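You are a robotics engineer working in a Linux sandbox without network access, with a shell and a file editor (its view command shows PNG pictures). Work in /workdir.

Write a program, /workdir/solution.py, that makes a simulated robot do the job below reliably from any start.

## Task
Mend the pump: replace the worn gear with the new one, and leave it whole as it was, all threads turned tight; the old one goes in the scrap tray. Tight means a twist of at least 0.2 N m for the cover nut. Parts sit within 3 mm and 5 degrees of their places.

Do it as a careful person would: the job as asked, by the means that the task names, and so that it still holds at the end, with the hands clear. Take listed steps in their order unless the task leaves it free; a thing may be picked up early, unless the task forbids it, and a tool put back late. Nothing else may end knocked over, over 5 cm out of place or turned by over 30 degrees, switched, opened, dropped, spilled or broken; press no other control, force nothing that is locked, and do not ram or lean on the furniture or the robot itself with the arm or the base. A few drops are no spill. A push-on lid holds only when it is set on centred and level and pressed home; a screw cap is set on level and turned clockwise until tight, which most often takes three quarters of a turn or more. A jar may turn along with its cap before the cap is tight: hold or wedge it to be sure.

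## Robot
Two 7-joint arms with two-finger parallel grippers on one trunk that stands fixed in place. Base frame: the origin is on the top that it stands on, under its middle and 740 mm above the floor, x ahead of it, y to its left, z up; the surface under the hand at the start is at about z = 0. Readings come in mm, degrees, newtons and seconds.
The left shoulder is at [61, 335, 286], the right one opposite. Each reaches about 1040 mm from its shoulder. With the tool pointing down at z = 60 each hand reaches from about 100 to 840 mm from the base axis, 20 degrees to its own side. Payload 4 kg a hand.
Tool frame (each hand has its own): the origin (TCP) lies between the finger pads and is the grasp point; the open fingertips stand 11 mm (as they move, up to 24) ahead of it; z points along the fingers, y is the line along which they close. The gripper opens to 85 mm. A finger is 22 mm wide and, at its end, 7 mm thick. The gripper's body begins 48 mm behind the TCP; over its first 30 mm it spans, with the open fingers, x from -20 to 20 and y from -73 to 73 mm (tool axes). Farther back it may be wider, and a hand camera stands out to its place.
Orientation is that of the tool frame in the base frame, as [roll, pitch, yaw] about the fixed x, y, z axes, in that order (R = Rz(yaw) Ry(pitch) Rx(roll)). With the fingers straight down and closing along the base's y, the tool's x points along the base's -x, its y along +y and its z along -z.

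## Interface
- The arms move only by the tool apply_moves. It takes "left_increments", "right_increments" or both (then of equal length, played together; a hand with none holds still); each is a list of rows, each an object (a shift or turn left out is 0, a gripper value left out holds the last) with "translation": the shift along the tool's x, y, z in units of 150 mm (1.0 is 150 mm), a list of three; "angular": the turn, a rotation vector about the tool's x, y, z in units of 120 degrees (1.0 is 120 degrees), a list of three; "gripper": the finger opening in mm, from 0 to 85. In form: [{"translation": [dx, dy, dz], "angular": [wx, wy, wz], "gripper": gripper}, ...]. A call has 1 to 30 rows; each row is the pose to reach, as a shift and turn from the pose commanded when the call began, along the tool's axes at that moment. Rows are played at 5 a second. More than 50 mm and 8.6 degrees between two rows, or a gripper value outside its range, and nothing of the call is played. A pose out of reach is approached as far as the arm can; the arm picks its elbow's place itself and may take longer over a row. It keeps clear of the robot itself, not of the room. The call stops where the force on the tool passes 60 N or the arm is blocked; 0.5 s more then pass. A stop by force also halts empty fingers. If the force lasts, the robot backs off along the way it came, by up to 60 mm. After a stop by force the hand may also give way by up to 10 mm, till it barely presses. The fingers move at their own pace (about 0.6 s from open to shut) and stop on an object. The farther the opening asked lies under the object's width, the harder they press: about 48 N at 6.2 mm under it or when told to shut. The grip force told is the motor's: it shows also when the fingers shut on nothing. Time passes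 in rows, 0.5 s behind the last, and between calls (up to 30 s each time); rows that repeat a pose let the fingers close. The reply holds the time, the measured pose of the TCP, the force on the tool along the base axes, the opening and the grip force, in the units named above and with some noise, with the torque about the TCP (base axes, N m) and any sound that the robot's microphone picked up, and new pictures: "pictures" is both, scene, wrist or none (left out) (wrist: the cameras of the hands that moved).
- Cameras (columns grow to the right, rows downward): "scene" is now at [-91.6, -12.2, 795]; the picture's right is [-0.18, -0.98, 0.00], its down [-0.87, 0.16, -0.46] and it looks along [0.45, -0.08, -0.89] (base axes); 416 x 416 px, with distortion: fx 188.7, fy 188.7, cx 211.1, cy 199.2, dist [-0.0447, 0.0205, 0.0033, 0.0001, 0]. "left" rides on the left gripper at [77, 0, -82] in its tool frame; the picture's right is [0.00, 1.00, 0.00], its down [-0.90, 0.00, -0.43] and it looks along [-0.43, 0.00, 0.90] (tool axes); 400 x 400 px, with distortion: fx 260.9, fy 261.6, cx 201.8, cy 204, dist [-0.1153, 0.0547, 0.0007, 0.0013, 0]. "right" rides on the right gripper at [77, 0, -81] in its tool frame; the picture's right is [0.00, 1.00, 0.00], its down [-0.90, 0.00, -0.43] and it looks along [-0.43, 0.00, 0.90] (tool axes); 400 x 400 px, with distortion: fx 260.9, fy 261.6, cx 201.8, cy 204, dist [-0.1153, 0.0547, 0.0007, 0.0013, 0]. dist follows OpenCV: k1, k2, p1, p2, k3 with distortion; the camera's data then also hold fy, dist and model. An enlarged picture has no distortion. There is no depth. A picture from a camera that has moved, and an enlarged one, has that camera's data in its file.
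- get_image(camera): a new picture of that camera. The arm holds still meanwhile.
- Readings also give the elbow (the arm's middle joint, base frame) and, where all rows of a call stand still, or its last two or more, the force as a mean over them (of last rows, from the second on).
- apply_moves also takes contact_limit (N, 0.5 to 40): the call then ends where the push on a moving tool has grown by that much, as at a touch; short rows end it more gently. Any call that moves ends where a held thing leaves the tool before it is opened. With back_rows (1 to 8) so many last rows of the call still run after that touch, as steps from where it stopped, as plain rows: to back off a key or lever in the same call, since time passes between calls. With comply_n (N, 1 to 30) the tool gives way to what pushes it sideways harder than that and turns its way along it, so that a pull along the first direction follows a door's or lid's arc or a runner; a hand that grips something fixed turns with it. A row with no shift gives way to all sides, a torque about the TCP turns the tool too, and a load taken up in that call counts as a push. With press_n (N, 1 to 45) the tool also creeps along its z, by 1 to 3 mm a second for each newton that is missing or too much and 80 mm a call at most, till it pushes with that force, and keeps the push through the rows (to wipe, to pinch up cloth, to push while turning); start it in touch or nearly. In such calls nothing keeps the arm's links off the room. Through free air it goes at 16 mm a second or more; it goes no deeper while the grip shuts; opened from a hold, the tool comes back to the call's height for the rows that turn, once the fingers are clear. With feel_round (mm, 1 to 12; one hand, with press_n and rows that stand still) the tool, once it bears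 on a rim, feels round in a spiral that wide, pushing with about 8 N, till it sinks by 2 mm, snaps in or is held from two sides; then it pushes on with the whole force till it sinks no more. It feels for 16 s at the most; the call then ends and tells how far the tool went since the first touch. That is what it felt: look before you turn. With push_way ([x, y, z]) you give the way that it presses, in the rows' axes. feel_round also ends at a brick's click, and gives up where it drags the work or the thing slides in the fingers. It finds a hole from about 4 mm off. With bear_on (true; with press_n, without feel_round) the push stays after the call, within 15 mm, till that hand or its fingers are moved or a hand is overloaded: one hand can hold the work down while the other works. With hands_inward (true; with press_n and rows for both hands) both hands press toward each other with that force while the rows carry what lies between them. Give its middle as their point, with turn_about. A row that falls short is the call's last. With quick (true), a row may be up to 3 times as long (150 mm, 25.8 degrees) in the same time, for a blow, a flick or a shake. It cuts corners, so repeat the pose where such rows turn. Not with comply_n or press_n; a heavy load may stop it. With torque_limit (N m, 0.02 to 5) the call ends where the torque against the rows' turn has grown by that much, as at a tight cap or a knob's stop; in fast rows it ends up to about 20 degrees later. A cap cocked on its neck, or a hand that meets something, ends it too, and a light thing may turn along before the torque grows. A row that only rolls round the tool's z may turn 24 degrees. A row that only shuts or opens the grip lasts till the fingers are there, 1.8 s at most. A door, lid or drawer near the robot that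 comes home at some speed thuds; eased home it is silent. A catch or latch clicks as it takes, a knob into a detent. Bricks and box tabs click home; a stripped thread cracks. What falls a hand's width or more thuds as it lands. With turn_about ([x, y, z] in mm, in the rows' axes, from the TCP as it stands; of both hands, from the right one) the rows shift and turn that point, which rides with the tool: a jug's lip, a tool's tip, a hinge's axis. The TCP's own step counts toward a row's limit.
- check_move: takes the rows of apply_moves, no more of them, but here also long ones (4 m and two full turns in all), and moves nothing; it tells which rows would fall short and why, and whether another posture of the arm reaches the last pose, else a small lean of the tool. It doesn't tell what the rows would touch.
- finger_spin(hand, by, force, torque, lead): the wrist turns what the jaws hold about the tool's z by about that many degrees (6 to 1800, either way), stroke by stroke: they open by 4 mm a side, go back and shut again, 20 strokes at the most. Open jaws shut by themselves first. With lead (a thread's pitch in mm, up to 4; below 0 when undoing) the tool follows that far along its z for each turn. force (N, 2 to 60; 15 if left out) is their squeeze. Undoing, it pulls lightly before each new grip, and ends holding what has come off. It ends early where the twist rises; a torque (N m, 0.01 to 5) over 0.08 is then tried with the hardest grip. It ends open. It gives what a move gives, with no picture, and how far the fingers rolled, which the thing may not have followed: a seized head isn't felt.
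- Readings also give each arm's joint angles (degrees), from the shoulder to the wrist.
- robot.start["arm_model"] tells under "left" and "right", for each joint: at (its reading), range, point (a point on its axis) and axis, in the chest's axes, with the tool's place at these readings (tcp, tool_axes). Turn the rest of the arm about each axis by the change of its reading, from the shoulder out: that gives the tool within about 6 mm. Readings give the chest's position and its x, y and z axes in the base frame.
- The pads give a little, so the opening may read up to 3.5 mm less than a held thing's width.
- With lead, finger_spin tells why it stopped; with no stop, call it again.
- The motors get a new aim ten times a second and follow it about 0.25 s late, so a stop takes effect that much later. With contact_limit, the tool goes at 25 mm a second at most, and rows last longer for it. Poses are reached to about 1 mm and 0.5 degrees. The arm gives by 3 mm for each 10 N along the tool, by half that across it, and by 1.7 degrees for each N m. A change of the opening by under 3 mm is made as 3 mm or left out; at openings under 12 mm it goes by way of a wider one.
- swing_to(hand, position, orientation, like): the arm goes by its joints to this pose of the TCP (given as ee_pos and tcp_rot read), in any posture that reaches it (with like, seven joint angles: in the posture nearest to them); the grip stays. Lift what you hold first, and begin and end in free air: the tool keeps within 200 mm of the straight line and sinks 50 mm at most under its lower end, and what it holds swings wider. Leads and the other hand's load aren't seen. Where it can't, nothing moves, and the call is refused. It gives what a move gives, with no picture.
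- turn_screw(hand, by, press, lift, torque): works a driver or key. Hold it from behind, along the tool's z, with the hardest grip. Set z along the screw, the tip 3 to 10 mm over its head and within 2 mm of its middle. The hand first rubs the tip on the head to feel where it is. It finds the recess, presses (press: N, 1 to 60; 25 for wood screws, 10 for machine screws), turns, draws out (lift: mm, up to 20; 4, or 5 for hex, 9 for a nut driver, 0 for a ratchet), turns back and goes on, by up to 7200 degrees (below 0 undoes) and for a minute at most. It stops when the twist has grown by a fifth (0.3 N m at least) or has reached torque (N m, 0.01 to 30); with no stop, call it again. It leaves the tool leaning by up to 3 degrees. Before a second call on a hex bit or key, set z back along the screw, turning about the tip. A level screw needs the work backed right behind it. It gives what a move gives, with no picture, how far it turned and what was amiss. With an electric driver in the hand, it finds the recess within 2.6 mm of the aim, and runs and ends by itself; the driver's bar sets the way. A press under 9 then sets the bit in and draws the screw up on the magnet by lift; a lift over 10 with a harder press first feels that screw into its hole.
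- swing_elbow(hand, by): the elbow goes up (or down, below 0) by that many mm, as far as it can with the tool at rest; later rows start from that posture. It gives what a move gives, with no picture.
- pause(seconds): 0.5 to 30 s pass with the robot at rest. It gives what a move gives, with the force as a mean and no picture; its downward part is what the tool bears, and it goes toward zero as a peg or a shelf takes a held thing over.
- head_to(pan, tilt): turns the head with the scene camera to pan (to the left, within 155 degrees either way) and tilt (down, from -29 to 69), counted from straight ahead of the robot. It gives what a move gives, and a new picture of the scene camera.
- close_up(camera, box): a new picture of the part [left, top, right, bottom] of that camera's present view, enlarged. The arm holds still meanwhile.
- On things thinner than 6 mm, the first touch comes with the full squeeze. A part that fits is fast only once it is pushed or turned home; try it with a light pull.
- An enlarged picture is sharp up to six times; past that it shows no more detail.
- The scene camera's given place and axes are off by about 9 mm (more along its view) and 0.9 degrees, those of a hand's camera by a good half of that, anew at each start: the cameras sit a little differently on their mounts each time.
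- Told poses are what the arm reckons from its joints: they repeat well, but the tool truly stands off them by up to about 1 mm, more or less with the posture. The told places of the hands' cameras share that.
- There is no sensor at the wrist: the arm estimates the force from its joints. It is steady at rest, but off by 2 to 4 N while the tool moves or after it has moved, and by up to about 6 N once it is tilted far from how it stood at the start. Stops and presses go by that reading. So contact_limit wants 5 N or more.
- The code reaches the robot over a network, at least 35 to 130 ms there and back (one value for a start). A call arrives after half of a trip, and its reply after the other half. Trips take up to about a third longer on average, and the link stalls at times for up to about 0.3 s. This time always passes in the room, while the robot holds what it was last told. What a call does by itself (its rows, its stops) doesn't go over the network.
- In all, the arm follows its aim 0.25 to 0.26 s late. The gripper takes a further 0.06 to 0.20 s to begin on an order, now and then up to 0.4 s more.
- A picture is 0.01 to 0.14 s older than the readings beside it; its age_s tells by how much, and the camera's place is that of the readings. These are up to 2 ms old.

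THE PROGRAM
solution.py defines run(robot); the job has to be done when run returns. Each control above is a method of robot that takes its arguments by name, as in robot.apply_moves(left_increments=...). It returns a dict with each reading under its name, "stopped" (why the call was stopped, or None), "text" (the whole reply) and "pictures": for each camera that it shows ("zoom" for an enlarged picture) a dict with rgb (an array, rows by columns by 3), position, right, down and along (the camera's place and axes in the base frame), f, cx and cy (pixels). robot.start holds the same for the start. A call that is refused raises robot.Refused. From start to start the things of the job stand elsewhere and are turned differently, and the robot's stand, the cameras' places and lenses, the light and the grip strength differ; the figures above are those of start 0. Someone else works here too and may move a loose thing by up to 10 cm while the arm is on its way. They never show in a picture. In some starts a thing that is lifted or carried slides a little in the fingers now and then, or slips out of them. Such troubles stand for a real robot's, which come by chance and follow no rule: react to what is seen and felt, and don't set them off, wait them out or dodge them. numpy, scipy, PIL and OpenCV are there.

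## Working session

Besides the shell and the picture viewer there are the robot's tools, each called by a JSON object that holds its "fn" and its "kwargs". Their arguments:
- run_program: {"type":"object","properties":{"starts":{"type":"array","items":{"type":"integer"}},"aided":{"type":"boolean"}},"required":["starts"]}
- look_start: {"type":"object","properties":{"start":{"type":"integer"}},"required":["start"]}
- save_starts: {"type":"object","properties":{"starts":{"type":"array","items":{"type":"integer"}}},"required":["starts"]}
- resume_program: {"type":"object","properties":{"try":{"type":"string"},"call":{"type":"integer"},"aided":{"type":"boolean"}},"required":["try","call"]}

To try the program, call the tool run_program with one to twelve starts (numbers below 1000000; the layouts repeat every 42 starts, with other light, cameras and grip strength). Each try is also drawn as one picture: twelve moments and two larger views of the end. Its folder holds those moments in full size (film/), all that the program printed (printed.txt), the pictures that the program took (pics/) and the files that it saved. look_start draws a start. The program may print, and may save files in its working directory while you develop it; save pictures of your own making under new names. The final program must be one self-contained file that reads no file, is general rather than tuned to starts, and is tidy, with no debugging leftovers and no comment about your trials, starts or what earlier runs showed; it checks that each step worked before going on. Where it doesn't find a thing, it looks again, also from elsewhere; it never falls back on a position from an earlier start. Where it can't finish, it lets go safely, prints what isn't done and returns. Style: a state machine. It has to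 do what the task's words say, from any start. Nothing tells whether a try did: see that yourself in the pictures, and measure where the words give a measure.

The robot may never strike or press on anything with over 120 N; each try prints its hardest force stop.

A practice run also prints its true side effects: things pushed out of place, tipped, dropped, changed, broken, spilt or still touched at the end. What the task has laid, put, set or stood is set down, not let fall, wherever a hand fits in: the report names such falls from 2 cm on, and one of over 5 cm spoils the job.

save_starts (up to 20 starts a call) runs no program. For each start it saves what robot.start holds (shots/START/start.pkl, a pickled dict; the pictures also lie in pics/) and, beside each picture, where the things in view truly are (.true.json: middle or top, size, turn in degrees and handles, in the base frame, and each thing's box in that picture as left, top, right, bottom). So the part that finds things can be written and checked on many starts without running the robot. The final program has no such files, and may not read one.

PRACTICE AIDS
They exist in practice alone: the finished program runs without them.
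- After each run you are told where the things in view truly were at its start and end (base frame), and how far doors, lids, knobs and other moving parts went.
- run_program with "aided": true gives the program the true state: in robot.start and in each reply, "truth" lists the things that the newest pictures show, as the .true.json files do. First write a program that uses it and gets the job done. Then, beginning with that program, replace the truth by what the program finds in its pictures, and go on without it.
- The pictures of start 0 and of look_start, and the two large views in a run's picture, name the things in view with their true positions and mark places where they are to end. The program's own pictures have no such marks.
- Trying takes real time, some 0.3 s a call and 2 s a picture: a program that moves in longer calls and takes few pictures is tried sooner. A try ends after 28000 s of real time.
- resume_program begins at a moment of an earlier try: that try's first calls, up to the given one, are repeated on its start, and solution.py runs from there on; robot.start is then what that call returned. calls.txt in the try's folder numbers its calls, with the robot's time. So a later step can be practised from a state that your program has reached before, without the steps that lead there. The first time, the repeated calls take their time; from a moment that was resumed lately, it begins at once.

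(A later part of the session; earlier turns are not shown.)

```bash
cd /workdir; cat src/h_job.py; cat dev/hook.py dev/drops.py
```

```text
# ---------------------------------------------------------------------------
# The job
# ---------------------------------------------------------------------------

class State(enum.Enum):
    SURVEY = "finding the pump"
    MEASURE_PUMP = "measuring the pump"
    FIND_NEW_GEAR = "finding the new gear"
    UNDO_NUT = "undoing the cover nuts"
    PARK_NUT = "laying the cover nuts aside"
    PARK_COVER = "taking the cover off"
    LOOK_INSIDE = "finding the worn gear"
    SCRAP_WORN_GEAR = "putting the worn gear into the scrap tray"
    FIT_NEW_GEAR = "putting the new gear in"
    FIT_COVER = "putting the cover on"
    START_NUT = "putting the cover nuts on"
    TIGHTEN_NUT = "tightening the cover nuts"
    INSPECT = "looking the pump over"
    DONE = "done"


MOST_VISITS = 12
TURNING_GRIP = Grip(38, 26.5, 42)
TIGHT_TORQUES = (0.45, 0.45, 0.38, 0.32)


class Job:
    """A state machine. Each state looks whether its aim is met, and else does one step toward it."""

    def __init__(self, robot):
        self.bench = Bench(robot)
        self.stud, self.pocket, self.scrapping_arm = 0, 0, None

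    def run(self):
        state, visits = State.SURVEY, collections.Counter()
        while state is not State.DONE:
            visits[state, self.stud] += 1
            if visits[state, self.stud] > MOST_VISITS:
                return self.give_up(state)
            try:
                state = getattr(self, state.name.lower())()
            except Setback as setback:
                print(f"Setback while {state.value}: {setback}.")
                self.recover()
        print("The pump is mended.")

    def give_up(self, state):
        self.recover()
        with contextlib.suppress(Setback):
            for arm in self.bench.arms:
                self.bench.rise(arm, REST_HEIGHT)
        states = list(State)
        print("Not done:", "; ".join(left.value for left in states[states.index(state):-1]) + ".")

    def recover(self):
        """Empties the hands without letting anything fall, and lifts them clear."""
        bench = self.bench
        for arm in bench.arms:
            with contextlib.suppress(Setback):
                bench.link.call("pause", seconds=0.5)
                arm.aim = arm.pose
                arm.mind_load(None)
                if arm.held:
                    bench.lift(arm)
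                    bench.set_aside(arm.held, arm)
            with contextlib.suppress(Setback):
                if arm.held:
                    arm.held.sure = False
                    arm.feel_to(shift(z=-arm.held.pose[2, 3] - 10) @ arm.aim, PUSH)
            with contextlib.suppress(Setback):
                if arm.held or arm.reading("finger_force") > 5:
                    arm.let_go(min(85.0, max(arm.gap + 16, 30.0)))
                bench.rise(arm, 170)

    # Seats

    @property
    def nut(self):
        return self.bench.nuts[self.stud]

    def nut_seat(self, height=NUT_SEAT):
        return shift(STUDS[self.stud], 0, height)

    def nut_is_on_stud(self):
        return self.bench.sits_at(self.nut, self.nut_seat(), THREAD_START - NUT_SEAT + 2.5)

    def is_aside(self, part):
        return not self.bench.over_pump(part.middle)

    # Getting to know the bench

    def survey(self):
        bench, pump = self.bench, None
        for arm in bench.arms:
            bench.rise(arm, REST_HEIGHT - 30)
        for arm in sorted(bench.arms, key=lambda arm: arm.outward * arm.aim[1, 3]):
            bench.rest(arm)
        bench.link.call("head_to", pan=0, tilt=62)
        bench.leaflet = find_leaflet(bench.scene.close_up(bench.scene.shoot(), np.array([480.0, 0, 100]), 520))
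        for view in bench.scene_views():
            if pump is None:
                pump = find_pump(view, bench.leaflet_solids())
            if bench.tray.pose is None:
                bench.tray.pose = next((flat_pose(*point[:2], 0) for point in bench.sightings(bench.tray, view)), None)
            if pump is not None and bench.tray.pose is not None:
                break
        if pump is None:
            raise Setback("the pump is not in view")
        bench.pump = pump
        bench.cover.seen_at(bench.pump @ shift(z=HOUSING_TOP))
        for nut, x in zip(bench.nuts, STUDS):
            nut.seen_at(bench.pump @ shift(x, 0, NUT_SEAT))
        bench.worker = self.scrapping_arm = min(bench.arms, key=self.awkwardness)
        return State.MEASURE_PUMP

    def awkwardness(self, arm):
        def radius(part):
            return norm((spot(part.pose) - arm.shoulder)[:2])

        tray = self.bench.tray
        return (sum(max(0.0, 300 - radius(nut), radius(nut) - 620) for nut in self.bench.nuts)
                + (0.0 if tray.pose is None else 0.1 * radius(tray)))

    def measure_pump(self):
        self.bench.calibrate(self.bench.worker)
        return State.FIND_NEW_GEAR

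    def find_new_gear(self):
        self.bench.locate(self.bench.new_gear)
        return State.UNDO_NUT

    # Opening the pump

    def come_to_nut(self, sense):
        """Brings the open fingers round the nut, wound up for a stroke; gives the stroke's angle."""
        bench, arm = self.bench, self.bench.worker
        for half in (150, 125, 100, 70):
            tool = self.turning_pose(-sense * half)
            if bench.begin([grasp(arm, tool, TURNING_GRIP)], self.nut):
                break
        else:
            raise Setback("the nut is out of reach")
        if not (bench.check(arm, self.nut) and self.nut_is_on_stud()):
            self.nut.sure = False
            raise Setback("the nut is not seen on its stud")
        tool = self.turning_pose(-sense * half)
        arm.slide(shift(z=25) @ tool)
        if arm.feel_to(tool, PUSH) > 3:
            raise Setback("the fingers met something at the nut")
        ends = [half + end for end in (150, 125, 100, 70) if arm.can_follow(arm.rolled(sense * (half + end)))]
        return half, max(ends, default=half)

    def turning_pose(self, twist):
        """The hand on the stud's axis at the nut's height."""
        height = np.clip(self.nut.pose[2, 3], NUT_SEAT, THREAD_START) + TURNING_GRIP.height
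        point = spot(self.bench.pump @ self.nut_seat(height))
        return shift(*point) @ turn(z=bearing(point - self.bench.worker.shoulder) + twist) @ FINGERS_DOWN

    def stroke(self, angle, **limits):
        """Grips the nut and turns it; tells why the turn ended early, or None."""
        arm = self.bench.worker
        arm.grip(TURNING_GRIP.width)
        before = arm.twist()
        why = arm.play(arm.rolled(angle, angle / 360 * THREAD_PITCH), **limits)
        self.nut.pose = shift(z=(arm.twist() - before) / 360 * THREAD_PITCH) @ self.nut.pose
        return why

    def wind_back(self, twist):
        arm = self.bench.worker
        arm.play([arm.aim, *arm.rolled(twist - arm.twist()), self.turning_pose(twist)], TURNING_GRIP.opening)

    def undo_nut(self):
        self.bench.locate(self.nut)
        if self.nut_is_on_stud():
            self.unscrew()
        return State.PARK_NUT

    def unscrew(self):
        """Turns the nut off its thread and lifts it."""
        bench, arm = self.bench, self.bench.worker
        half, angle = self.come_to_nut(1)
        for _ in range(int(12 * 360 / angle)):
            self.stroke(angle)
            if self.nut.pose[2, 3] > THREAD_START - 0.5 and self.nut_is_free():
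                break
            self.wind_back(-half)
        else:
            raise Setback("the nut does not come free")
        self.nut.pose = bench.pump @ self.nut_seat(THREAD_START)
        arm.let_go(TURNING_GRIP.opening)
        arm.slide(shift(z=THREAD_START + COVER_NUT.straight.height + 2 - arm.aim[2, 3]) @ arm.aim)
        self.nut.sure = False
        arm.take_hold(self.nut, COVER_NUT.straight.width)
        bench.lift(arm)

    def nut_is_free(self):
        """Pulls lightly: a nut that is off its thread rises with the hand."""
        arm = self.bench.worker
        aim, height, force = arm.aim, arm.pose[2, 3], arm.reading("contact_force")[2]
        arm.play([shift(z=2.5) @ aim, shift(z=5) @ aim, shift(z=5) @ aim])
        free = arm.pose[2, 3] > height + 3.2 and arm.reading("contact_force")[2] > force - 7
        arm.play([shift(z=2.5) @ aim, aim])
        return free

    def park_nut(self):
        bench = self.bench
        if not bench.holder(self.nut):
            bench.locate(self.nut)
            if self.nut_is_on_stud():
                return State.UNDO_NUT
            if self.is_aside(self.nut):
                self.stud = 1 - self.stud
                return State.UNDO_NUT if self.stud else State.PARK_COVER
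        bench.set_aside(self.nut, bench.worker)
        return State.PARK_NUT

    def park_cover(self):
        bench = self.bench
        bench.locate(bench.cover)
        if self.is_aside(bench.cover):
            return State.LOOK_INSIDE
        bench.set_aside(bench.cover, bench.worker)
        return State.PARK_COVER

    def look_inside(self):
        bench = self.bench
        middle = place(bench.pump, [0, 0, HOUSING_TOP])
        camera, view = bench.look_at(middle, 60)
        view = camera.close_up(view, middle, 50)
        rustiness = [sample(rust(view), view.project(place(bench.pump, at_height(circle(9, x), HOUSING_TOP)))).mean()
                     for x in POCKETS]
        if abs(rustiness[0] - rustiness[1]) < 0.2:
            raise Setback("neither gear looks worn")
        self.pocket = int(np.argmax(rustiness))
        bench.worn_gear.seen_at(bench.pump @ flat_pose(POCKETS[self.pocket], 0, TOOTH_ANGLE / 2, GEAR_SEAT))
        bench.drive_gear.seen_at(bench.pump @ shift(POCKETS[1 - self.pocket], 0, GEAR_SEAT))
        return State.SCRAP_WORN_GEAR

    # Changing the gear

    def scrap_worn_gear(self):
        bench, gear = self.bench, self.bench.worn_gear
        bench.locate(bench.tray)
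        if not (bench.is_in_tray(gear) and bench.tray_holds_something()):
            bench.locate(gear)
        if bench.is_in_tray(gear):
            return State.FIT_NEW_GEAR
        arm = bench.take(gear, bench.grasps(self.scrapping_arm, gear, to_right=False))
        if arm and not bench.put_in_tray(arm):
            self.scrapping_arm = bench.other(arm)
        if not arm or arm.held:
            bench.set_aside(gear, self.scrapping_arm)
        return State.SCRAP_WORN_GEAR

    def fit(self, part, seat, entry):
        """Puts a part on its seat if it can be taken squarely, and else stands it up within reach."""
        bench = self.bench
        heading = yaw_of(bench.pump) if bench.over_pump(part.middle) else None
        if bench.take(part, straight_grasps(bench.worker, part, heading)):
            bench.insert(bench.worker, seat, entry)
        else:
            bench.set_aside(part, bench.worker)

    def fit_new_gear(self):
        bench, gear = self.bench, self.bench.new_gear
        bench.locate(gear)
        if bench.sits_at(gear, shift(POCKETS[self.pocket], 0, GEAR_SEAT)):
            return State.FIT_COVER
        bench.recheck(bench.drive_gear)
        meshing = TOOTH_ANGLE / 2 - yaw_of(inverse(bench.pump) @ bench.drive_gear.pose)
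        self.fit(gear, flat_pose(POCKETS[self.pocket], 0, meshing, GEAR_SEAT), HOUSING_TOP)
        return State.FIT_NEW_GEAR

    # Closing the pump

    def fit_cover(self):
        bench, seat = self.bench, shift(z=HOUSING_TOP)
        bench.locate(bench.cover)
        if bench.sits_at(bench.cover, seat):
            return State.START_NUT
        self.fit(bench.cover, seat, STUD_TOP)
        return State.FIT_COVER

    def start_nut(self):
        self.bench.locate(self.nut)
        if self.nut_is_on_stud():
            return State.TIGHTEN_NUT
        self.fit(self.nut, self.nut_seat(THREAD_START), STUD_TOP)
        return State.START_NUT

    def tighten_nut(self):
        bench, arm = self.bench, self.bench.worker
        bench.locate(self.nut)
        if not self.nut_is_on_stud():
            return State.START_NUT
        half, angle = self.come_to_nut(-1)
        torques = iter(TIGHT_TORQUES)
        for _ in range(int(12 * 360 / angle)):
            overdue = self.nut.pose[2, 3] < NUT_SEAT - 1
            if self.stroke(-angle, torque_limit=0.4) or overdue:
                if self.nut_is_tight(next(torques, TIGHT_TORQUES[-1]) if overdue else TIGHT_TORQUES[0]):
                    break
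            self.wind_back(half)
        else:
            raise Setback("the nut does not get tight")
        arm.set_gap(TURNING_GRIP.opening)
        bench.back_off(arm)
        self.nut.pose, self.nut.sure = bench.pump @ self.nut_seat(), False
        bench.locate(self.nut)
        if not bench.sits_at(self.nut, self.nut_seat()):
            if self.nut_is_on_stud():
                self.unscrew()
            raise Setback("the nut got tight before it was down on the cover")
        self.stud = 1 - self.stud
        return State.START_NUT if self.stud else State.INSPECT

    def nut_is_tight(self, torque):
        """Tight means that the twist rises to the torque twice running."""
        arm = self.bench.worker
        for _ in range(2):
            reply = self.bench.link.call("finger_spin", hand=arm.side, by=90, force=25, torque=torque, lead=THREAD_PITCH)
            arm.aim = arm.pose
            if "torque" not in (reply["stopped"] or ""):
                return False
        return True

    def inspect(self):
        bench = self.bench
        if not (bench.recheck(bench.cover) and bench.sits_at(bench.cover, shift(z=HOUSING_TOP))):
            raise Setback("the cover is not seen on its seat")
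        for arm in bench.arms:
            bench.rise(arm, REST_HEIGHT - 100)
        return State.DONE


def run(robot):
    Job(robot).run()


# ======================= DEV ONLY =======================
import pickle as _pk, time as _tm, traceback as _tb
np.set_printoptions(precision=1, suppress=True, linewidth=200)
_LOG = []; _S = {}
def _clock(): return _S['link'].readings.get('clock', 0) if 'link' in _S else 0
_OUT = open('log.txt', 'w'); _print = print
def print(*a):
    _print('[%4.0f]' % _clock(), *a, file=_OUT, flush=True)
    if str(a[0]).startswith('Setback'):
        _S['setbacks'] = _S.get('setbacks', 0) + 1
        if _S['setbacks'] > MOST_SETBACKS: raise KeyboardInterrupt
    if str(a[0]).startswith(('The pump', 'Not done')): _print(str(a[0])[:60])
_say = print; MOST_SETBACKS = 4
def _fmt(p): return 'None' if p is None else '%s y%.1f t%.1f' % (spot(p), yaw_of(p), tilt_of(p))
_NAMES = {'cover': 'pump cover'}
def _truth(part):
    T = [t for t in _S.get('truth', []) if t['name'] == _NAMES.get(part.kind.name, part.kind.name) and 'centre' in t]
    if not T or part.pose is None: return ''
    c = place(part.pose, [0, 0, {'cover': 11, 'cover nut': 13.5, 'scrap tray': 15}.get(part.kind.name, 21.5)])
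    t = min(T, key=lambda t: norm(c - t['centre']))
    return 'err %s dyaw %.1f ttilt %s' % (c - t['centre'], wrap(yaw_of(part.pose) - t['yaw'], part.kind.symmetry), t.get('tilt'))
def _wrap(cls, name, after):
    f = getattr(cls, name)
    def g(*a, **k):
        r = f(*a, **k); after(r, *a, **k); return r
    setattr(cls, name, g)
def _call(r, link, name, **k):
    _S['link'] = link; _S['n'] = _S.get('n', 0) + 1
    if 'truth' in r: _S['truth'] = r['truth']
    if name == 'check_move':
        for key in r:
            if 'fall short' in key: _S['short'] = _S.get('short', 0) + 1; _S['short'] % 5 == 1 and _say('   check_move:', str(r[key])[:150])
    elif r.get('stopped') and 'force on the tool changed' not in r['stopped'] or 'heard' in r['text'] or 'feel_round' in k or name == 'finger_spin':
        _say('   ', name, [x for x in k if 'incr' not in x], [l[:170] for l in r['text'].split('\n') if not l.startswith(('chest', 'head', 'left_', 'right_', 'left joints', 'right joints', 'truth', 'clock'))])
_wrap(Link, 'call', _call)
def _view(v, cam, pic):
    v.idx = len(_LOG); a = cam.arm
    b = _S['job'].bench
    _LOG.append(dict(cam=cam.name, pic={**pic, 'rgb': cv2.imencode('.png', pic['rgb'])[1]}, told=v.told, corr=cam.correction, tc=v.table_colour, tool=a and a.pose, gap=a and a.gap, truth=_S.get('truth'), clock=_clock(),
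                     pump=b.pump, leaflet=b.leaflet, parts=[(p.pose, p.sure) for p in b.parts], held=a and a.held and b.parts.index(a.held)))
_wrap(Camera, 'view_of', _view)
def _bf(r, b, part, views, seeds, *a):
    _S['merit'] = r[1]; _S['views'] = [v.idx for v in views]; _S.setdefault('fits', []).append((b.parts.index(part), _S['views'], seeds, a, r))
_wrap(Bench, 'best_fit', _bf)
_wrap(Bench, 'check', lambda r, b, arm, p: _say('  check', p.kind.name, _S['views'], '%.2f' % _S['merit'], _fmt(p.pose), _truth(p)))
_wrap(Bench, 'check_hold', lambda r, b, arm: _say('  hold', arm.held.kind.name, _S['views'], '%.2f' % _S['merit'], spot(arm.hold), 'tilt %.1f' % lean_of(arm.hold), _truth(arm.held)))
_wrap(Bench, 'measure', lambda r, b, p, pt: _say('  measure', p.kind.name, pt, r, _S.get('views'), '%.2f' % _S.get('merit', 0), _fmt(p.pose), _truth(p)))
_wrap(Bench, 'calibrate', lambda r, b, arm: _say('  calibrate', arm.side, spot(b.cameras[arm].correction), turn_of(b.cameras[arm].correction).round(2).tolist(), 'pump', _fmt(b.pump)))
_wrap(Bench, 'free_spot', lambda r, b, p, arms: _say('  spot', p.kind.name, spot(r)[:2], 'view', len(_LOG) - 1))
_wrap(Bench, 'take', lambda r, b, p, m: _say('  take', p.kind.name, r and (r.side, 'lean %.0f gap %.1f' % (lean_of(r.aim), r.gap)), len(m)))
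_wrap(Bench, 'lower', lambda r, b, m: _say('  lowered', 'lean %.0f' % lean_of(m.touch), 'short', _S['short_by']))
_wrap(Bench, 'push_home', lambda r, b, arm, tool: _say('  push_home', r, spot(arm.pose) - spot(tool), _truth(arm.held)))
_wrap(Arm, 'unwind', lambda r, a: _say('  UNWIND', a.side, a.reading('joint angles'), spot(a.pose)))
def _wound(r, a, *x, **k):
    w = a.is_wound_up()
    if w != _S.get(('w', a.side), False): _S['w', a.side] = w; _say('  wound', a.side, w, a.reading('joint angles'))
_wrap(Arm, 'travel', _wound)
_wrap(Arm, 'feel_to', lambda r, *a: _S.__setitem__('short_by', round(r, 1)))
_wrap(Job, 'nut_is_free', lambda r, j: _say('  free?', r, _truth(j.nut)))
_wrap(Job, 'survey', lambda r, j: _say('  survey pump', _fmt(j.bench.pump), 'leaflet', _fmt(j.bench.leaflet), 'tray', _fmt(j.bench.tray.pose), j.bench.worker.side))
def _announce(name):
    f = getattr(Job, name)
    def g(j):
        if _S.get('state') != (name, j.stud): _S['state'] = (name, j.stud); _say(name.upper(), j.stud, 'call', _S.get('n'))
        if name == STOP_AT: raise KeyboardInterrupt
        return f(j)
    setattr(Job, name, g)
STOP_AT = None
for _st in list(State)[:-1]: _announce(_st.name.lower())
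def run(robot):
    j = _S['job'] = Job(robot)
    try: j.run()
    except KeyboardInterrupt: pass
    except Exception: print(_tb.format_exc()); _print('CRASH')
    _pk.dump(dict(v2=1, views=_LOG, fits=_S.get('fits')), open('log.pkl', 'wb'))
    _say('cpu %.0f s, %d pictures' % (_tm.process_time(), len(_LOG)))
    _print(_S.get('state'), 'setbacks', _S.get('setbacks', 0))

# ---- DEV ONLY: test drops
MOST_SETBACKS = 24
CHANCE = {'cover nut': 0.5, 'cover': 0.9, 'new gear': 0.9, 'worn gear': 0.9}
def _rng():
    if 'rng' not in _S: _S['rng'] = np.random.default_rng(int(_S['link'].start['pictures']['scene']['rgb'].sum()) + SEED)
    return _S['rng']
SEED = 0
def _held(r, arm, part, width):
    key = (_S['state'][0].replace('park_nut', 'undo_nut'), _S['state'][1]); done = _S.setdefault('dropped', set()); _S['fuse'] = None
    if key not in done:
        done.add(key)
        if _rng().random() < CHANCE[part.kind.name]:
            _S['fuse'] = int(_rng().integers(4, 17) if _S['job'].bench.over_pump(part.middle) else _rng().integers(1, 11))
_wrap(Arm, 'take_hold', _held)
_play = Arm.play
def _play2(arm, poses, gap=None, **limits):
    k = _S.get('fuse')
    if arm.held and k is not None and 'press_n' not in limits:
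        if k < len(poses):
            _S['fuse'] = None; rows = arm.rows(poses[:k + 3])
            for row in list(rows.values())[0][k:]: row['gripper'] = arm.held_width + 12
            _say('  TEST DROP', arm.held.kind.name, spot(poses[k] @ arm.hold))
            arm.link.call('apply_moves', **rows, **limits); arm.aim = arm.pose
            return _play(arm, [arm.aim], 0) or 'cut'
        _S['fuse'] = k - len(poses)
    return _play(arm, poses, gap, **limits)
Arm.play = _play2
def _skip(j):
    j.stud = 1 - j.stud
    return State.START_NUT if j.stud else State.INSPECT
Job.tighten_nut = _skip
```

```bash
cd /workdir; cat runs/022_start36/log.txt | cut -c1-220 | sed -n '/FIT_NEW_GEAR/,$p' | head -90
```

```text
[ 364] FIT_NEW_GEAR 0 call 212
[ 368]   check drive gear [50] 0.95 [262.6 155.6  25.5] y-90.4 t0.0 err [-0.4  0.6  0. ] dyaw -0.4 ttilt 0
[ 370]   check new gear [52] 0.90 [124.2 185.9   0. ] y51.5 t0.0 err [ 0.2 -0.1 -0.5] dyaw -0.5 ttilt 0
[ 376]   take new gear ('right', 'lean 0 gap 11.9') 10
[ 378]   hold new gear [54] 0.90 [ 0.6 -0.1 50.3] tilt 0.4 err [ 0.1 -0.6  0. ] dyaw -0.2 ttilt 1
[ 378]   TEST DROP new gear [262.7 124.5  96. ]
[ 381] Setback while putting the new gear in: the new gear left the fingers.
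[ 391]   measure new gear [261.3 123.5  50.9] False [57, 59] 0.48 [262.3 124.2  57.1] y-0.2 t0.2 err [ 0.3  2.2 25.6] dyaw 6.8 ttilt 70
[ 422]   measure new gear [382.  184.2  15. ] False [61, 63] 0.00 [262.3 124.2  57.1] y-0.2 t0.2 err [ 0.3  2.2 25.6] dyaw 6.8 ttilt 70
[ 460]   measure new gear [269.8 144.5  50.9] False [67, 69] 0.51 [262.3 124.2  57.1] y-0.2 t0.2 err [ 0.3  2.2 25.6] dyaw 6.8 ttilt 70
[ 498]   measure new gear [386.4 186.   15. ] False [77, 79] 0.00 [262.3 124.2  57.1] y-0.2 t0.2 err [ 0.3  2.2 25.6] dyaw 6.8 ttilt 70
[ 534]   measure new gear [257.7 116.1  50.9] False [84, 86] 0.48 [262.3 124.2  57.1] y-0.2 t0.2 err [ 0.3  2.2 25.6] dyaw 6.8 ttilt 70
[ 579]   measure new gear [ 350.4 -844.9   15. ] False [109, 111] 0.22 [262.3 124.2  57.1] y-0.2 t0.2 err [ 0.3  2.2 25.6] dyaw 6.8 ttilt 70
[ 579] Setback while putting the new gear in: the new gear is not to be found.
[ 624]   measure new gear [261.5 123.8  50.9] False [114, 116] 0.46 [262.3 124.2  57.1] y-0.2 t0.2 err [ 0.3  2.2 25.6] dyaw 6.8 ttilt 70
[ 667]   measure new gear [269.8 144.4  50.9] False [120, 122] 0.53 [262.3 124.2  57.1] y-0.2 t0.2 err [ 0.3  2.2 25.6] dyaw 6.8 ttilt 70
[ 702]   measure new gear [386.8 184.7  15. ] False [130, 132] 0.00 [262.3 124.2  57.1] y-0.2 t0.2 err [ 0.3  2.2 25.6] dyaw 6.8 ttilt 70
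[ 730]   measure new gear [388.7 196.3  15. ] False [136, 138] 0.00 [262.3 124.2  57.1] y-0.2 t0.2 err [ 0.3  2.2 25.6] dyaw 6.8 ttilt 70
[ 760]   measure new gear [257.8 116.5  50.9] False [141, 143] 0.47 [262.3 124.2  57.1] y-0.2 t0.2 err [ 0.3  2.2 25.6] dyaw 6.8 ttilt 70
[ 806]   measure new gear [ 350.6 -845.4   15. ] False [166, 168] 0.22 [262.3 124.2  57.1] y-0.2 t0.2 err [ 0.3  2.2 25.6] dyaw 6.8 ttilt 70
[ 806] Setback while putting the new gear in: the new gear is not to be found.
[ 850]   measure new gear [261.8 123.9  50.9] False [171, 173] 0.47 [262.3 124.2  57.1] y-0.2 t0.2 err [ 0.3  2.2 25.6] dyaw 6.8 ttilt 70
[ 893]   measure new gear [269.8 144.4  50.9] False [177, 179] 0.51 [262.3 124.2  57.1] y-0.2 t0.2 err [ 0.3  2.2 25.6] dyaw 6.8 ttilt 70
[ 922]   measure new gear [280.7 147.2  50.9] False [184, 186] 0.50 [262.3 124.2  57.1] y-0.2 t0.2 err [ 0.3  2.2 25.6] dyaw 6.8 ttilt 70
[ 958]   measure new gear [387.1 181.6  15. ] False [191, 193] 0.00 [262.3 124.2  57.1] y-0.2 t0.2 err [ 0.3  2.2 25.6] dyaw 6.8 ttilt 70
[ 980]    check_move: row 3, 4, 5, 6 (row 3: the arm would meet the other arm; short by 29.0 mm and 1.0 degrees; no clear posture reaches the last pose from here; it does w
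[ 988]   measure new gear [384.3 191.3  15. ] False [197, 199] 0.00 [262.3 124.2  57.1] y-0.2 t0.2 err [ 0.3  2.2 25.6] dyaw 6.8 ttilt 70
[1034]   measure new gear [ 350.7 -845.3   15. ] False [223, 225] 0.21 [262.3 124.2  57.1] y-0.2 t0.2 err [ 0.3  2.2 25.6] dyaw 6.8 ttilt 70
[1034] Setback while putting the new gear in: the new gear is not to be found.
[1078]   measure new gear [261.8 124.3  50.9] False [228, 230] 0.45 [262.3 124.2  57.1] y-0.2 t0.2 err [ 0.3  2.2 25.6] dyaw 6.8 ttilt 70
[1121]   measure new gear [269.9 144.6  50.9] False [234, 236] 0.55 [262.3 124.2  57.1] y-0.2 t0.2 err [ 0.3  2.2 25.6] dyaw 6.8 ttilt 70
[1155]   measure new gear [385.7 184.3  15. ] False [244, 246] 0.00 [262.3 124.2  57.1] y-0.2 t0.2 err [ 0.3  2.2 25.6] dyaw 6.8 ttilt 70
[1185]   measure new gear [388.9 196.4  15. ] False [250, 252] 0.00 [262.3 124.2  57.1] y-0.2 t0.2 err [ 0.3  2.2 25.6] dyaw 6.8 ttilt 70
[1214]   measure new gear [257.8 116.5  50.9] False [255, 257] 0.45 [262.3 124.2  57.1] y-0.2 t0.2 err [ 0.3  2.2 25.6] dyaw 6.8 ttilt 70
[1261]   measure new gear [ 350.5 -845.    15. ] False [280, 282] 0.21 [262.3 124.2  57.1] y-0.2 t0.2 err [ 0.3  2.2 25.6] dyaw 6.8 ttilt 70
[1261] Setback while putting the new gear in: the new gear is not to be found.
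[1304]   measure new gear [262.1 123.6  50.9] False [285, 287] 0.46 [262.3 124.2  57.1] y-0.2 t0.2 err [ 0.3  2.2 25.6] dyaw 6.8 ttilt 70
[1341]   measure new gear [269.5 144.4  50.9] False [291, 293] 0.51 [262.3 124.2  57.1] y-0.2 t0.2 err [ 0.3  2.2 25.6] dyaw 6.8 ttilt 70
[1370]   measure new gear [386.  184.3  15. ] False [301, 303] 0.00 [262.3 124.2  57.1] y-0.2 t0.2 err [ 0.3  2.2 25.6] dyaw 6.8 ttilt 70
[1396]   measure new gear [388.9 196.2  15. ] False [307, 309] 0.00 [262.3 124.2  57.1] y-0.2 t0.2 err [ 0.3  2.2 25.6] dyaw 6.8 ttilt 70
[1442]   measure new gear [ 350.4 -845.    15. ] False [333, 335] 0.23 [262.3 124.2  57.1] y-0.2 t0.2 err [ 0.3  2.2 25.6] dyaw 6.8 ttilt 70
[1442] Setback while putting the new gear in: the new gear is not to be found.
[1486]   measure new gear [262.  124.   50.9] False [338, 340] 0.43 [262.3 124.2  57.1] y-0.2 t0.2 err [ 0.3  2.2 25.6] dyaw 6.8 ttilt 70
[1526]   measure new gear [269.7 144.5  50.9] False [344, 346] 0.55 [262.3 124.2  57.1] y-0.2 t0.2 err [ 0.3  2.2 25.6] dyaw 6.8 ttilt 70
[1560]   measure new gear [388.3 181.4  15. ] False [354, 356] 0.00 [262.3 124.2  57.1] y-0.2 t0.2 err [ 0.3  2.2 25.6] dyaw 6.8 ttilt 70
[1581]    check_move: row 3, 4, 5, 6, 7 (row 3: the arm would meet the other arm; short by 10.0 mm and 3.0 degrees; no clear posture reaches the last pose from here; it doe
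[1588]   measure new gear [384.3 191.   15. ] False [360, 362] 0.00 [262.3 124.2  57.1] y-0.2 t0.2 err [ 0.3  2.2 25.6] dyaw 6.8 ttilt 70
[1632]   measure new gear [ 350.8 -845.2   15. ] False [386, 388] 0.22 [262.3 124.2  57.1] y-0.2 t0.2 err [ 0.3  2.2 25.6] dyaw 6.8 ttilt 70
[1632] Setback while putting the new gear in: the new gear is not to be found.
[1673]   measure new gear [261.7 124.3  50.9] False [391, 393] 0.44 [262.3 124.2  57.1] y-0.2 t0.2 err [ 0.3  2.2 25.6] dyaw 6.8 ttilt 70
[1710]   measure new gear [270.  144.5  50.9] True [397, 399] 0.55 [261.3 128.5  24.1] y0.0 t3.6 err [-1.1  7.8 -7.4] dyaw 7.0 ttilt 70
[1710] FIT_COVER 0 call 894
[1733]   check cover [401] 0.87 [126.7  78.8   0. ] y-90.2 t0.0 err [-1.3 -1.2  0. ] dyaw -0.2 ttilt 0
[1740]   take cover ('right', 'lean 0 gap 28.1') 2
[1741]   TEST DROP cover [232.6 131.   94.2]
[1744] Setback while putting the cover on: the cover left the fingers.
[1757]   measure cover [262.8 139.8  60. ] False [404, 406] 0.41 [262.6 139.6 103.9] y-90.2 t0.3 err [114.6  19.7 103.9] dyaw -15.2 ttilt 180
[1777]   measure cover [ 255.7 -157.4   10. ] False [408, 410] 0.43 [262.6 139.6 103.9] y-90.2 t0.3 err [114.6  19.7 103.9] dyaw -15.2 ttilt 180
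[1788]   measure cover [ 255.7 -157.4   10. ] False [412, 414] 0.41 [262.6 139.6 103.9] y-90.2 t0.3 err [114.6  19.7 103.9] dyaw -15.2 ttilt 180
[1811]   measure cover [262.8 139.8  60. ] True [418, 420] 0.47 [263.6 139.4  47.6] y-90.9 t5.3 err [115.1  18.5  47.5] dyaw -15.9 ttilt 180
[1828]   check cover [422] 0.56 [263.1 140.2  47.5] y-90.6 t5.4 err [114.6  19.3  47.5] dyaw -15.6 ttilt 180
[1832] Setback while putting the cover on: the fingers shut at 32 mm, not at 28 mm.
[1846]   measure cover [262.2 139.6  60. ] False [425, 427] 0.39 [263.1 140.2  47.5] y-90.6 t5.4 err [114.6  19.3  47.5] dyaw -15.6 ttilt 180
[1865]   wound right True [-45.3, 5.9, -103.1, 134.5, 8.1, 47.2, 7.5]
[1865]   measure cover [ 260.8 -157.1   10. ] False [429, 431] 0.44 [263.1 140.2  47.5] y-90.6 t5.4 err [114.6  19.3  47.5] dyaw -15.6 ttilt 180
[1876]   measure cover [ 254.8 -157.1   10. ] False [433, 435] 0.55 [263.1 140.2  47.5] y-90.6 t5.4 err [114.6  19.3  47.5] dyaw -15.6 ttilt 180
[1888]   wound right False [-77.8, -3.5, -80.5, 89.9, -3.7, 90.8, 7.2]
[1897]   wound right True [-82.7, -33.5, -124.6, 85.0, -27.8, 76.3, 27.0]
[1900]   measure cover [262.2 139.6  60. ] True [439, 441] 0.46 [263.  140.2  47.5] y-91.0 t6.0 err [114.7  19.1  47.5] dyaw -16.0 ttilt 180
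[1919]   check cover [443] 0.46 [263.  140.2  47.5] y-91.0 t6.0 err [114.7  19.1  47.5] dyaw -16.0 ttilt 180
[1919] Setback while putting the cover on: the cover is no longer where it was.
[1930]   measure cover [262.9 139.8  60. ] False [446, 448] 0.46 [263.  140.2  47.5] y-91.0 t6.0 err [114.7  19.1  47.5] dyaw -16.0 ttilt 180
[1954]   measure cover [140.4 117.7  10. ] True [452, 454] 0.95 [148.1 119.7  23. ] y-75.5 t178.7 err [-0.2 -0.4  1. ] dyaw -0.5 ttilt 180
[1954]   take cover None 0
[1958]   spot cover [ 67.9 140.9] view 455
[1961]   check cover [457] 0.92 [148.4 119.3  22.9] y-75.5 t178.8 err [ 0.2 -0.8  0.9] dyaw -0.5 ttilt 180
[1968]   take cover ('right', 'lean 1 gap 52.1') 344
[1976]   lowered lean 0 short 9.3
[1983]   measure cover [ 85.4 150.   10. ] True [460, 462] 0.96 [ 68.7 142.8  22.2] y-90.0 t179.7 err [-0.3 -1.3  0.2] dyaw 0.0 ttilt 180
[1983]   take cover None 0
[1986]   spot cover [202.  -39.8] view 463
[1989]   check cover [465] 0.94 [ 68.8 143.2  22.3] y-90.0 t179.9 err [-0.2 -0.8  0.3] dyaw 0.0 ttilt 180
[1995]   take cover ('right', 'lean 0 gap 52.1') 174
[2003]   lowered lean 0 short 8.3
[2012]   measure cover [ 255.5 -157.4   10. ] False [468, 470] 0.54 [202.  -39.8  22. ] y-90.3 t180.0 err [-0.  -0.8  0. ] dyaw -0.3 ttilt 180
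[2022]   measure cover [ 255.5 -162.6   10. ] False [472, 474] 0.53 [202.  -39.8  22. ] y-90.3 t180.0 err [-0.  -0.8  0. ] dyaw -0.3 ttilt 180
[2034]   measure cover [ 223.9 -199.5   10. ] False [476, 478] 0.38 [202.  -39.8  22. ] y-90.3 t180.0 err [-0.  -0.8  0. ] dyaw -0.3 ttilt 180
[2055]   measure cover [262.9 139.8  60. ] True [482, 484] 0.42 [263.4 140.   47.8] y-90.9 t5.5 err [ 60.9 178.1  47.7] dyaw -0.9 ttilt 180
[2072]   check cover [486] 0.48 [263.4 140.   47.8] y-90.9 t5.5 err [ 60.9 178.1  47.7] dyaw -0.9 ttilt 180
[2072] Setback while putting the cover on: the cover is no longer where it was.
```

```bash
cd /workdir; cat runs/022_start35/log.txt | cut -c1-220 | sed -n '/PARK_COVER/,$p' | head -70; echo ------; cat runs/022_start16/log.txt | cut -c1-220 | sed -n '/PARK_COVER/,$p' | head -70
```

```text
[ 308] PARK_COVER 0 call 157
[ 313]   spot cover [333.4 179. ] view 29
[ 316]   check cover [31] 0.81 [213.2  89.3  50.9] y-90.1 t0.0 err [ 0.2 -0.7 -0.1] dyaw -0.1 ttilt 0
[ 323]   take cover ('right', 'lean 0 gap 28.0') 1
[ 325]   TEST DROP cover [306.9 163.   64.7]
[ 328] Setback while taking the cover off: the cover left the fingers.
[ 340]   measure cover [317.9 162.8  10. ] True [34, 36] 0.84 [305.2 160.3   0. ] y-88.9 t0.0 err [ 0.2 -0.7  0. ] dyaw 0.1 ttilt 0
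[ 340] LOOK_INSIDE 0 call 188
[ 344] SCRAP_WORN_GEAR 0 call 192
[ 354]   measure scrap tray [ 197.8 -245.3   15. ] True [41, 43] 1.00 [ 203.2 -251.2    0. ] y89.9 t0.0 err [ 0.2 -1.2  0. ] dyaw -0.1 ttilt 0
[ 359]   check worn gear [45] 0.90 [213.7  74.   25.5] y-72.3 t0.0 err [ 0.7 -1.   0. ] dyaw -0.3 ttilt 0
[ 368]   take worn gear ('right', 'lean 0 gap 12.0') 9
[ 368]   TEST DROP worn gear [246.8 -18.5  89.7]
[ 371] Setback while putting the worn gear into the scrap tray: the worn gear left the fingers.
[ 381]   measure worn gear [225.3 -49.4  15. ] True [48, 50] 0.83 [227.3 -29.1  19.2] y-3.2 t89.6 err [1.  0.5 1.3] dyaw 0.8 ttilt 90
[ 390]   check worn gear [52] 0.85 [226.4 -28.7  18.9] y-3.2 t89.5 err [0.  0.9 1.1] dyaw 0.8 ttilt 90
[ 397]   take worn gear ('right', 'lean 0 gap 35.1') 242
[ 400]   check scrap tray [54] 1.00 [ 202.  -250.4    0. ] y90.1 t0.0 err [-1.  -0.4  0. ] dyaw 0.1 ttilt 0
[ 405]   lowered lean 24 short 8.7
[ 406]   check scrap tray [57] 1.00 [ 201.7 -251.     0. ] y90.0 t0.0 err [-1.3 -1.   0. ] dyaw -0.0 ttilt 0
[ 406] FIT_NEW_GEAR 0 call 251
[ 411]   check drive gear [60] 0.95 [214.  104.7  25.5] y-90.1 t0.0 err [ 1.  -0.3  0. ] dyaw -0.1 ttilt 0
[ 414]   check new gear [62] 0.89 [175.7 264.4   0. ] y-10.0 t0.0 err [-0.3 -0.6 -0.5] dyaw 0.0 ttilt 0
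[ 420]   take new gear ('right', 'lean 0 gap 12.0') 10
[ 420]   TEST DROP new gear [202.2 169.2  79.2]
[ 423] Setback while putting the new gear in: the new gear left the fingers.
[ 433]   measure new gear [206.8 163.4  50.9] True [65, 67] 0.87 [205.  166.6   8.2] y-1.3 t0.2 err [-0.  -0.4 -0.3] dyaw -0.3 ttilt 0
[ 442]   check drive gear [70] 0.94 [214.1 104.6  25.5] y-90.1 t0.0 err [ 1.1 -0.4  0. ] dyaw -0.1 ttilt 0
[ 444]   check new gear [72] 0.88 [205.5 166.6   8.2] y-1.5 t0.0 err [ 0.5 -0.4 -0.3] dyaw -0.5 ttilt 0
[ 452]   take new gear ('right', 'lean 0 gap 12.0') 10
[ 454]   hold new gear [74] 0.91 [-0.2 -0.2 51.1] tilt 0.7 err [0.7 0.1 1.3] dyaw -0.1 ttilt 1
[ 458]   push_home True [-0.  -0.1 -0.1] err [ 0.3 -0.2 -0.1] dyaw -0.0 ttilt 0
[ 461]   check new gear [76] 0.85 [213.8  74.7  25.5] y-0.3 t0.0 err [ 0.8 -0.3  0. ] dyaw -0.3 ttilt 0
[ 461] FIT_COVER 0 call 306
[ 464]   check cover [78] 0.88 [305.4 160.3   0. ] y-88.9 t0.0 err [ 0.4 -0.7  0. ] dyaw 0.1 ttilt 0
[ 470]   take cover ('right', 'lean 0 gap 28.0') 2
[ 470]   TEST DROP cover [213.5  90.3 104. ]
[ 473] Setback while putting the cover on: the cover left the fingers.
[ 486]   measure cover [213.5  90.3  60. ] False [81, 83] 0.36 [213.5  90.  104. ] y-90.0 t0.1 
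[ 508]   measure cover [ 210.  -204.4   10. ] False [85, 87] 0.42 [213.5  90.  104. ] y-90.0 t0.1 
[ 521]   measure cover [ 204.1 -204.4   10. ] False [89, 91] 0.41 [213.5  90.  104. ] y-90.0 t0.1 
[ 544]   measure cover [213.5  90.3  60. ] False [95, 97] 0.39 [213.5  90.  104. ] y-90.0 t0.1 
[ 574]   measure cover [ 212.1 -301.    10. ] False [103, 105] 0.50 [213.5  90.  104. ] y-90.0 t0.1 
[ 590]   measure cover [ 277.1 -554.5   10. ] False [107, 109] 0.49 [213.5  90.  104. ] y-90.0 t0.1 
[ 601]   measure cover [ 277.1 -554.5   10. ] False [111, 113] 0.55 [213.5  90.  104. ] y-90.0 t0.1 
[ 630]   measure cover [352. 113.  10.] True [118, 120] 0.92 [341.  103.1  21.4] y-72.3 t178.0 
[ 630]   take cover None 0
[ 634]   spot cover [ 63.6 135.5] view 121
[ 640]   check cover [123] 0.72 [340.1 107.2  22.1] y-71.7 t179.0 
[ 646]   take cover ('right', 'lean 52 gap 51.9') 362
[ 660]   lowered lean 56 short 6.5
[ 671]   measure cover [213.5  90.3  60. ] False [126, 128] 0.48 [ 71.5 125.6  55.3] y-50.1 t72.0 err [ 56.  -71.2  47.7] dyaw 1.9 ttilt 180
[ 689] Setback while putting the cover on: the left arm fell short: out of reach.
[ 702]   measure cover [213.5  90.3  60. ] False [131, 133] 0.47 [ 71.5 125.6  55.3] y-50.1 t72.0 err [ 56.  -71.2  47.7] dyaw 1.9 ttilt 180
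[ 721] Setback while putting the cover on: the left arm fell short: out of reach.
[ 734]   measure cover [213.5  90.3  60. ] False [136, 138] 0.46 [ 71.5 125.6  55.3] y-50.1 t72.0 err [ 56.  -71.2  47.7] dyaw 1.9 ttilt 180
[ 752] Setback while putting the cover on: the left arm fell short: out of reach.
[ 765]   measure cover [213.5  90.3  60. ] False [141, 143] 0.48 [ 71.5 125.6  55.3] y-50.1 t72.0 err [ 56.  -71.2  47.7] dyaw 1.9 ttilt 180
[ 784] Setback while putting the cover on: the left arm fell short: out of reach.
[ 797]   measure cover [213.5  90.3  60. ] False [146, 148] 0.46 [ 71.5 125.6  55.3] y-50.1 t72.0 err [ 56.  -71.2  47.7] dyaw 1.9 ttilt 180
[ 816] Setback while putting the cover on: the left arm fell short: out of reach.
[ 830]   measure cover [213.5  90.3  60. ] False [151, 153] 0.47 [ 71.5 125.6  55.3] y-50.1 t72.0 err [ 56.  -71.2  47.7] dyaw 1.9 ttilt 180
[ 848] Setback while putting the cover on: the left arm fell short: out of reach.
[ 862]   measure cover [213.5  90.3  60. ] False [156, 158] 0.44 [ 71.5 125.6  55.3] y-50.1 t72.0 err [ 56.  -71.2  47.7] dyaw 1.9 ttilt 180
[ 881] Setback while putting the cover on: the left arm fell short: out of reach.
[ 894]   measure cover [213.5  90.3  60. ] False [161, 163] 0.46 [ 71.5 125.6  55.3] y-50.1 t72.0 err [ 56.  -71.2  47.7] dyaw 1.9 ttilt 180
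[ 912] Setback while putting the cover on: the left arm fell short: out of reach.
[ 925]   measure cover [213.5  90.3  60. ] False [166, 168] 0.44 [ 71.5 125.6  55.3] y-50.1 t72.0 err [ 56.  -71.2  47.7] dyaw 1.9 ttilt 180
[ 943] Setback while putting the cover on: the left arm fell short: out of reach.
[ 957]   measure cover [213.5  90.3  60. ] False [171, 173] 0.45 [ 71.5 125.6  55.3] y-50.1 t72.0 err [ 56.  -71.2  47.7] dyaw 1.9 ttilt 180
------
[ 282] PARK_COVER 0 call 146
[ 285]   spot cover [ 78.2 134.2] view 27
[ 288]   check cover [29] 0.84 [213.5  88.5  50.9] y-89.9 t0.0 err [ 0.5 -1.5 -0.1] dyaw 0.1 ttilt 0
[ 296]   take cover ('right', 'lean 0 gap 28.1') 1
[ 296]   TEST DROP cover [162.  111.9  84.3]
[ 298] Setback while taking the cover off: the cover left the fingers.
[ 311]   measure cover [70.7 78.5 10. ] True [32, 34] 0.87 [77.4 82.3 22.6] y-155.2 t179.6 err [ 0.4 -1.7  0.6] dyaw -0.2 ttilt 180
[ 311] LOOK_INSIDE 0 call 176
[ 315] SCRAP_WORN_GEAR 0 call 180
[ 324]   measure scrap tray [ 197.  -244.6   15. ] True [39, 41] 0.99 [ 202.2 -250.1    0. ] y-90.0 t0.0 err [-0.8 -0.1  0. ] dyaw 0.0 ttilt 0
[ 328]   check worn gear [43] 0.91 [213.3  73.6  25.5] y-72.1 t0.0 err [ 0.3 -0.4  0. ] dyaw -0.1 ttilt 0
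[ 335]   TEST DROP worn gear [213.2  73.1 103.8]
[ 337] Setback while putting the worn gear into the scrap tray: the worn gear left the fingers.
[ 347]   measure worn gear [210.5  74.   50.9] True [46, 48] 0.51 [211.7  73.6  31.4] y-70.8 t2.9 err [-0.8 -1.4 -3.1] dyaw 1.2 ttilt 13
[ 375]   check worn gear [50] 0.64 [212.5  73.   31.5] y-72.3 t3.0 err [-0. -2. -3.] dyaw -0.3 ttilt 13
[ 383]   take worn gear ('right', 'lean 3 gap 12.1') 9
[ 386]   check scrap tray [52] 1.00 [ 203.3 -251.     0. ] y-90.0 t0.0 err [ 0.3 -1.   0. ] dyaw 0.0 ttilt 0
[ 391]   lowered lean 24 short 8.6
[ 393]   check scrap tray [55] 0.92 [ 202.5 -251.1    0. ] y-89.9 t0.0 err [-0.5 -1.1  0. ] dyaw 0.1 ttilt 0
[ 393] FIT_NEW_GEAR 0 call 239
[ 396]   check drive gear [58] 0.88 [213.2 105.   25.5] y-91.9 t0.0 err [ 0.2 -0.  -0. ] dyaw 0.1 ttilt 0
[ 398]   check new gear [60] 0.91 [212.8 254.    0. ] y15.2 t0.0 err [ 0.8 -1.  -0.5] dyaw 0.2 ttilt 0
[ 404]   take new gear ('right', 'lean 0 gap 12.1') 10
[ 404]   TEST DROP new gear [215.3 223.1 109. ]
[ 406]     apply_moves [] ['heard: thud']
[ 407] Setback while putting the new gear in: the new gear left the fingers.
[ 416]   measure new gear [246.8 208.6  15. ] True [63, 65] 0.76 [228.3 218.8  20. ] y57.5 t90.5 err [-0.5 -0.8  1.8] dyaw 0.5 ttilt 90
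[ 425]   check drive gear [68] 0.92 [212.6 103.9  25.5] y-92.0 t0.0 err [-0.4 -1.1  0. ] dyaw 0.0 ttilt 0
[ 425]   take new gear None 0
[ 429]   spot new gear [182.1 238.8] view 69
[ 432]   check new gear [71] 0.81 [229.3 219.9  19.8] y57.2 t90.2 err [0.4 0.3 1.8] dyaw 0.2 ttilt 90
[ 438]   take new gear ('right', 'lean 47 gap 35.3') 511
[ 445]   lowered lean 3 short 9.5
[ 449]   measure new gear [182.5 235.7  15. ] True [74, 76] 0.85 [168.2 236.5   4.5] y111.2 t43.7 err [-0.  -1.   1.1] dyaw -7.8 ttilt 43
[ 452]   check drive gear [79] 0.93 [213.5 103.9  25.5] y-91.9 t0.0 err [ 0.5 -1.1  0. ] dyaw 0.1 ttilt 0
[ 455]   check new gear [81] 0.91 [169.3 237.8   3.7] y111.0 t43.2 err [0.9 0.1 0.4] dyaw -8.0 ttilt 43
[ 462]   take new gear ('right', 'lean 44 gap 12.1') 10
[ 464]   hold new gear [83] 0.88 [-0.9  0.8 50.9] tilt 0.7 err [ 1.3 -1.2  0.9] dyaw -0.1 ttilt 1
[ 468]   push_home True [-0.1  0.3  0.3] err [ 0.2 -1.2  0.3] dyaw -0.0 ttilt 0
[ 470]   check new gear [85] 0.81 [213.   73.4  25.5] y73.7 t0.0 err [ 0.  -1.6  0. ] dyaw -0.3 ttilt 0
[ 470] FIT_COVER 0 call 326
[ 470]   take cover None 0
[ 474]   spot cover [258.1 -91.1] view 86
[ 478]   check cover [88] 0.98 [76.7 82.3 22.5] y-155.1 t179.6 err [-0.2 -1.8  0.5] dyaw -0.1 ttilt 180
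[ 484]   take cover ('right', 'lean 0 gap 52.0') 442
[ 484]   TEST DROP cover [ 76.7  82.2 122.7]
[ 487] Setback while putting the cover on: the cover left the fingers.
[ 503]   measure cover [101.8  41.8  10. ] True [91, 93] 0.79 [72.9 86.4 22.5] y-144.9 t179.2 err [-0.  -1.7  0.5] dyaw 0.1 ttilt 180
[ 503]   take cover None 0
[ 509]   spot cover [ 48.  178.9] view 94
[ 513]   check cover [96] 0.94 [73.3 87.7 22.3] y-144.9 t179.3 err [ 0.4 -0.5  0.3] dyaw 0.1 ttilt 180
[ 519] Setback while putting the cover on: the right arm fell short: out of reach.
[ 537]   measure cover [213.   88.9  60. ] False [99, 101] 0.43 [72.5 87.6 21.8] y-144.9 t179.4 err [ 0.5  0.5 -0.2] dyaw 0.1 ttilt 180
[ 555] Setback while putting the cover on: the left arm fell short: out of reach.
[ 567]   measure cover [213.   88.9  60. ] False [104, 106] 0.44 [72.5 87.6 21.8] y-144.9 t179.4 err [ 0.5  0.5 -0.2] dyaw 0.1 ttilt 180
[ 584] Setback while putting the cover on: the left arm fell short: out of reach.
[ 596]   measure cover [213.   88.9  60. ] False [109, 111] 0.42 [72.5 87.6 21.8] y-144.9 t179.4 err [ 0.5  0.5 -0.2] dyaw 0.1 ttilt 180
[ 614] Setback while putting the cover on: the left arm fell short: out of reach.
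[ 625]   measure cover [213.   88.9  60. ] False [114, 116] 0.45 [72.5 87.6 21.8] y-144.9 t179.4 err [ 0.5  0.5 -0.2] dyaw 0.1 ttilt 180
[ 643] Setback while putting the cover on: the left arm fell short: out of reach.
[ 655]   measure cover [213.   88.9  60. ] False [119, 121] 0.44 [72.5 87.6 21.8] y-144.9 t179.4 err [ 0.5  0.5 -0.2] dyaw 0.1 ttilt 180
[ 673] Setback while putting the cover on: the left arm fell short: out of reach.
[ 684]   measure cover [213.   88.9  60. ] False [124, 126] 0.38 [72.5 87.6 21.8] y-144.9 t179.4 err [ 0.5  0.5 -0.2] dyaw 0.1 ttilt 180
[ 702] Setback while putting the cover on: the left arm fell short: out of reach.
[ 713]   measure cover [213.   88.9  60. ] False [129, 131] 0.39 [72.5 87.6 21.8] y-144.9 t179.4 err [ 0.5  0.5 -0.2] dyaw 0.1 ttilt 180
[ 731] Setback while putting the cover on: the left arm fell short: out of reach.
[ 743]   measure cover [213.   88.9  60. ] False [134, 136] 0.42 [72.5 87.6 21.8] y-144.9 t179.4 err [ 0.5  0.5 -0.2] dyaw 0.1 ttilt 180
[ 761] Setback while putting the cover on: the left arm fell short: out of reach.
[ 772]   measure cover [213.   88.9  60. ] False [139, 141] 0.38 [72.5 87.6 21.8] y-144.9 t179.4 err [ 0.5  0.5 -0.2] dyaw 0.1 ttilt 180
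[ 789] Setback while putting the cover on: the left arm fell short: out of reach.
```

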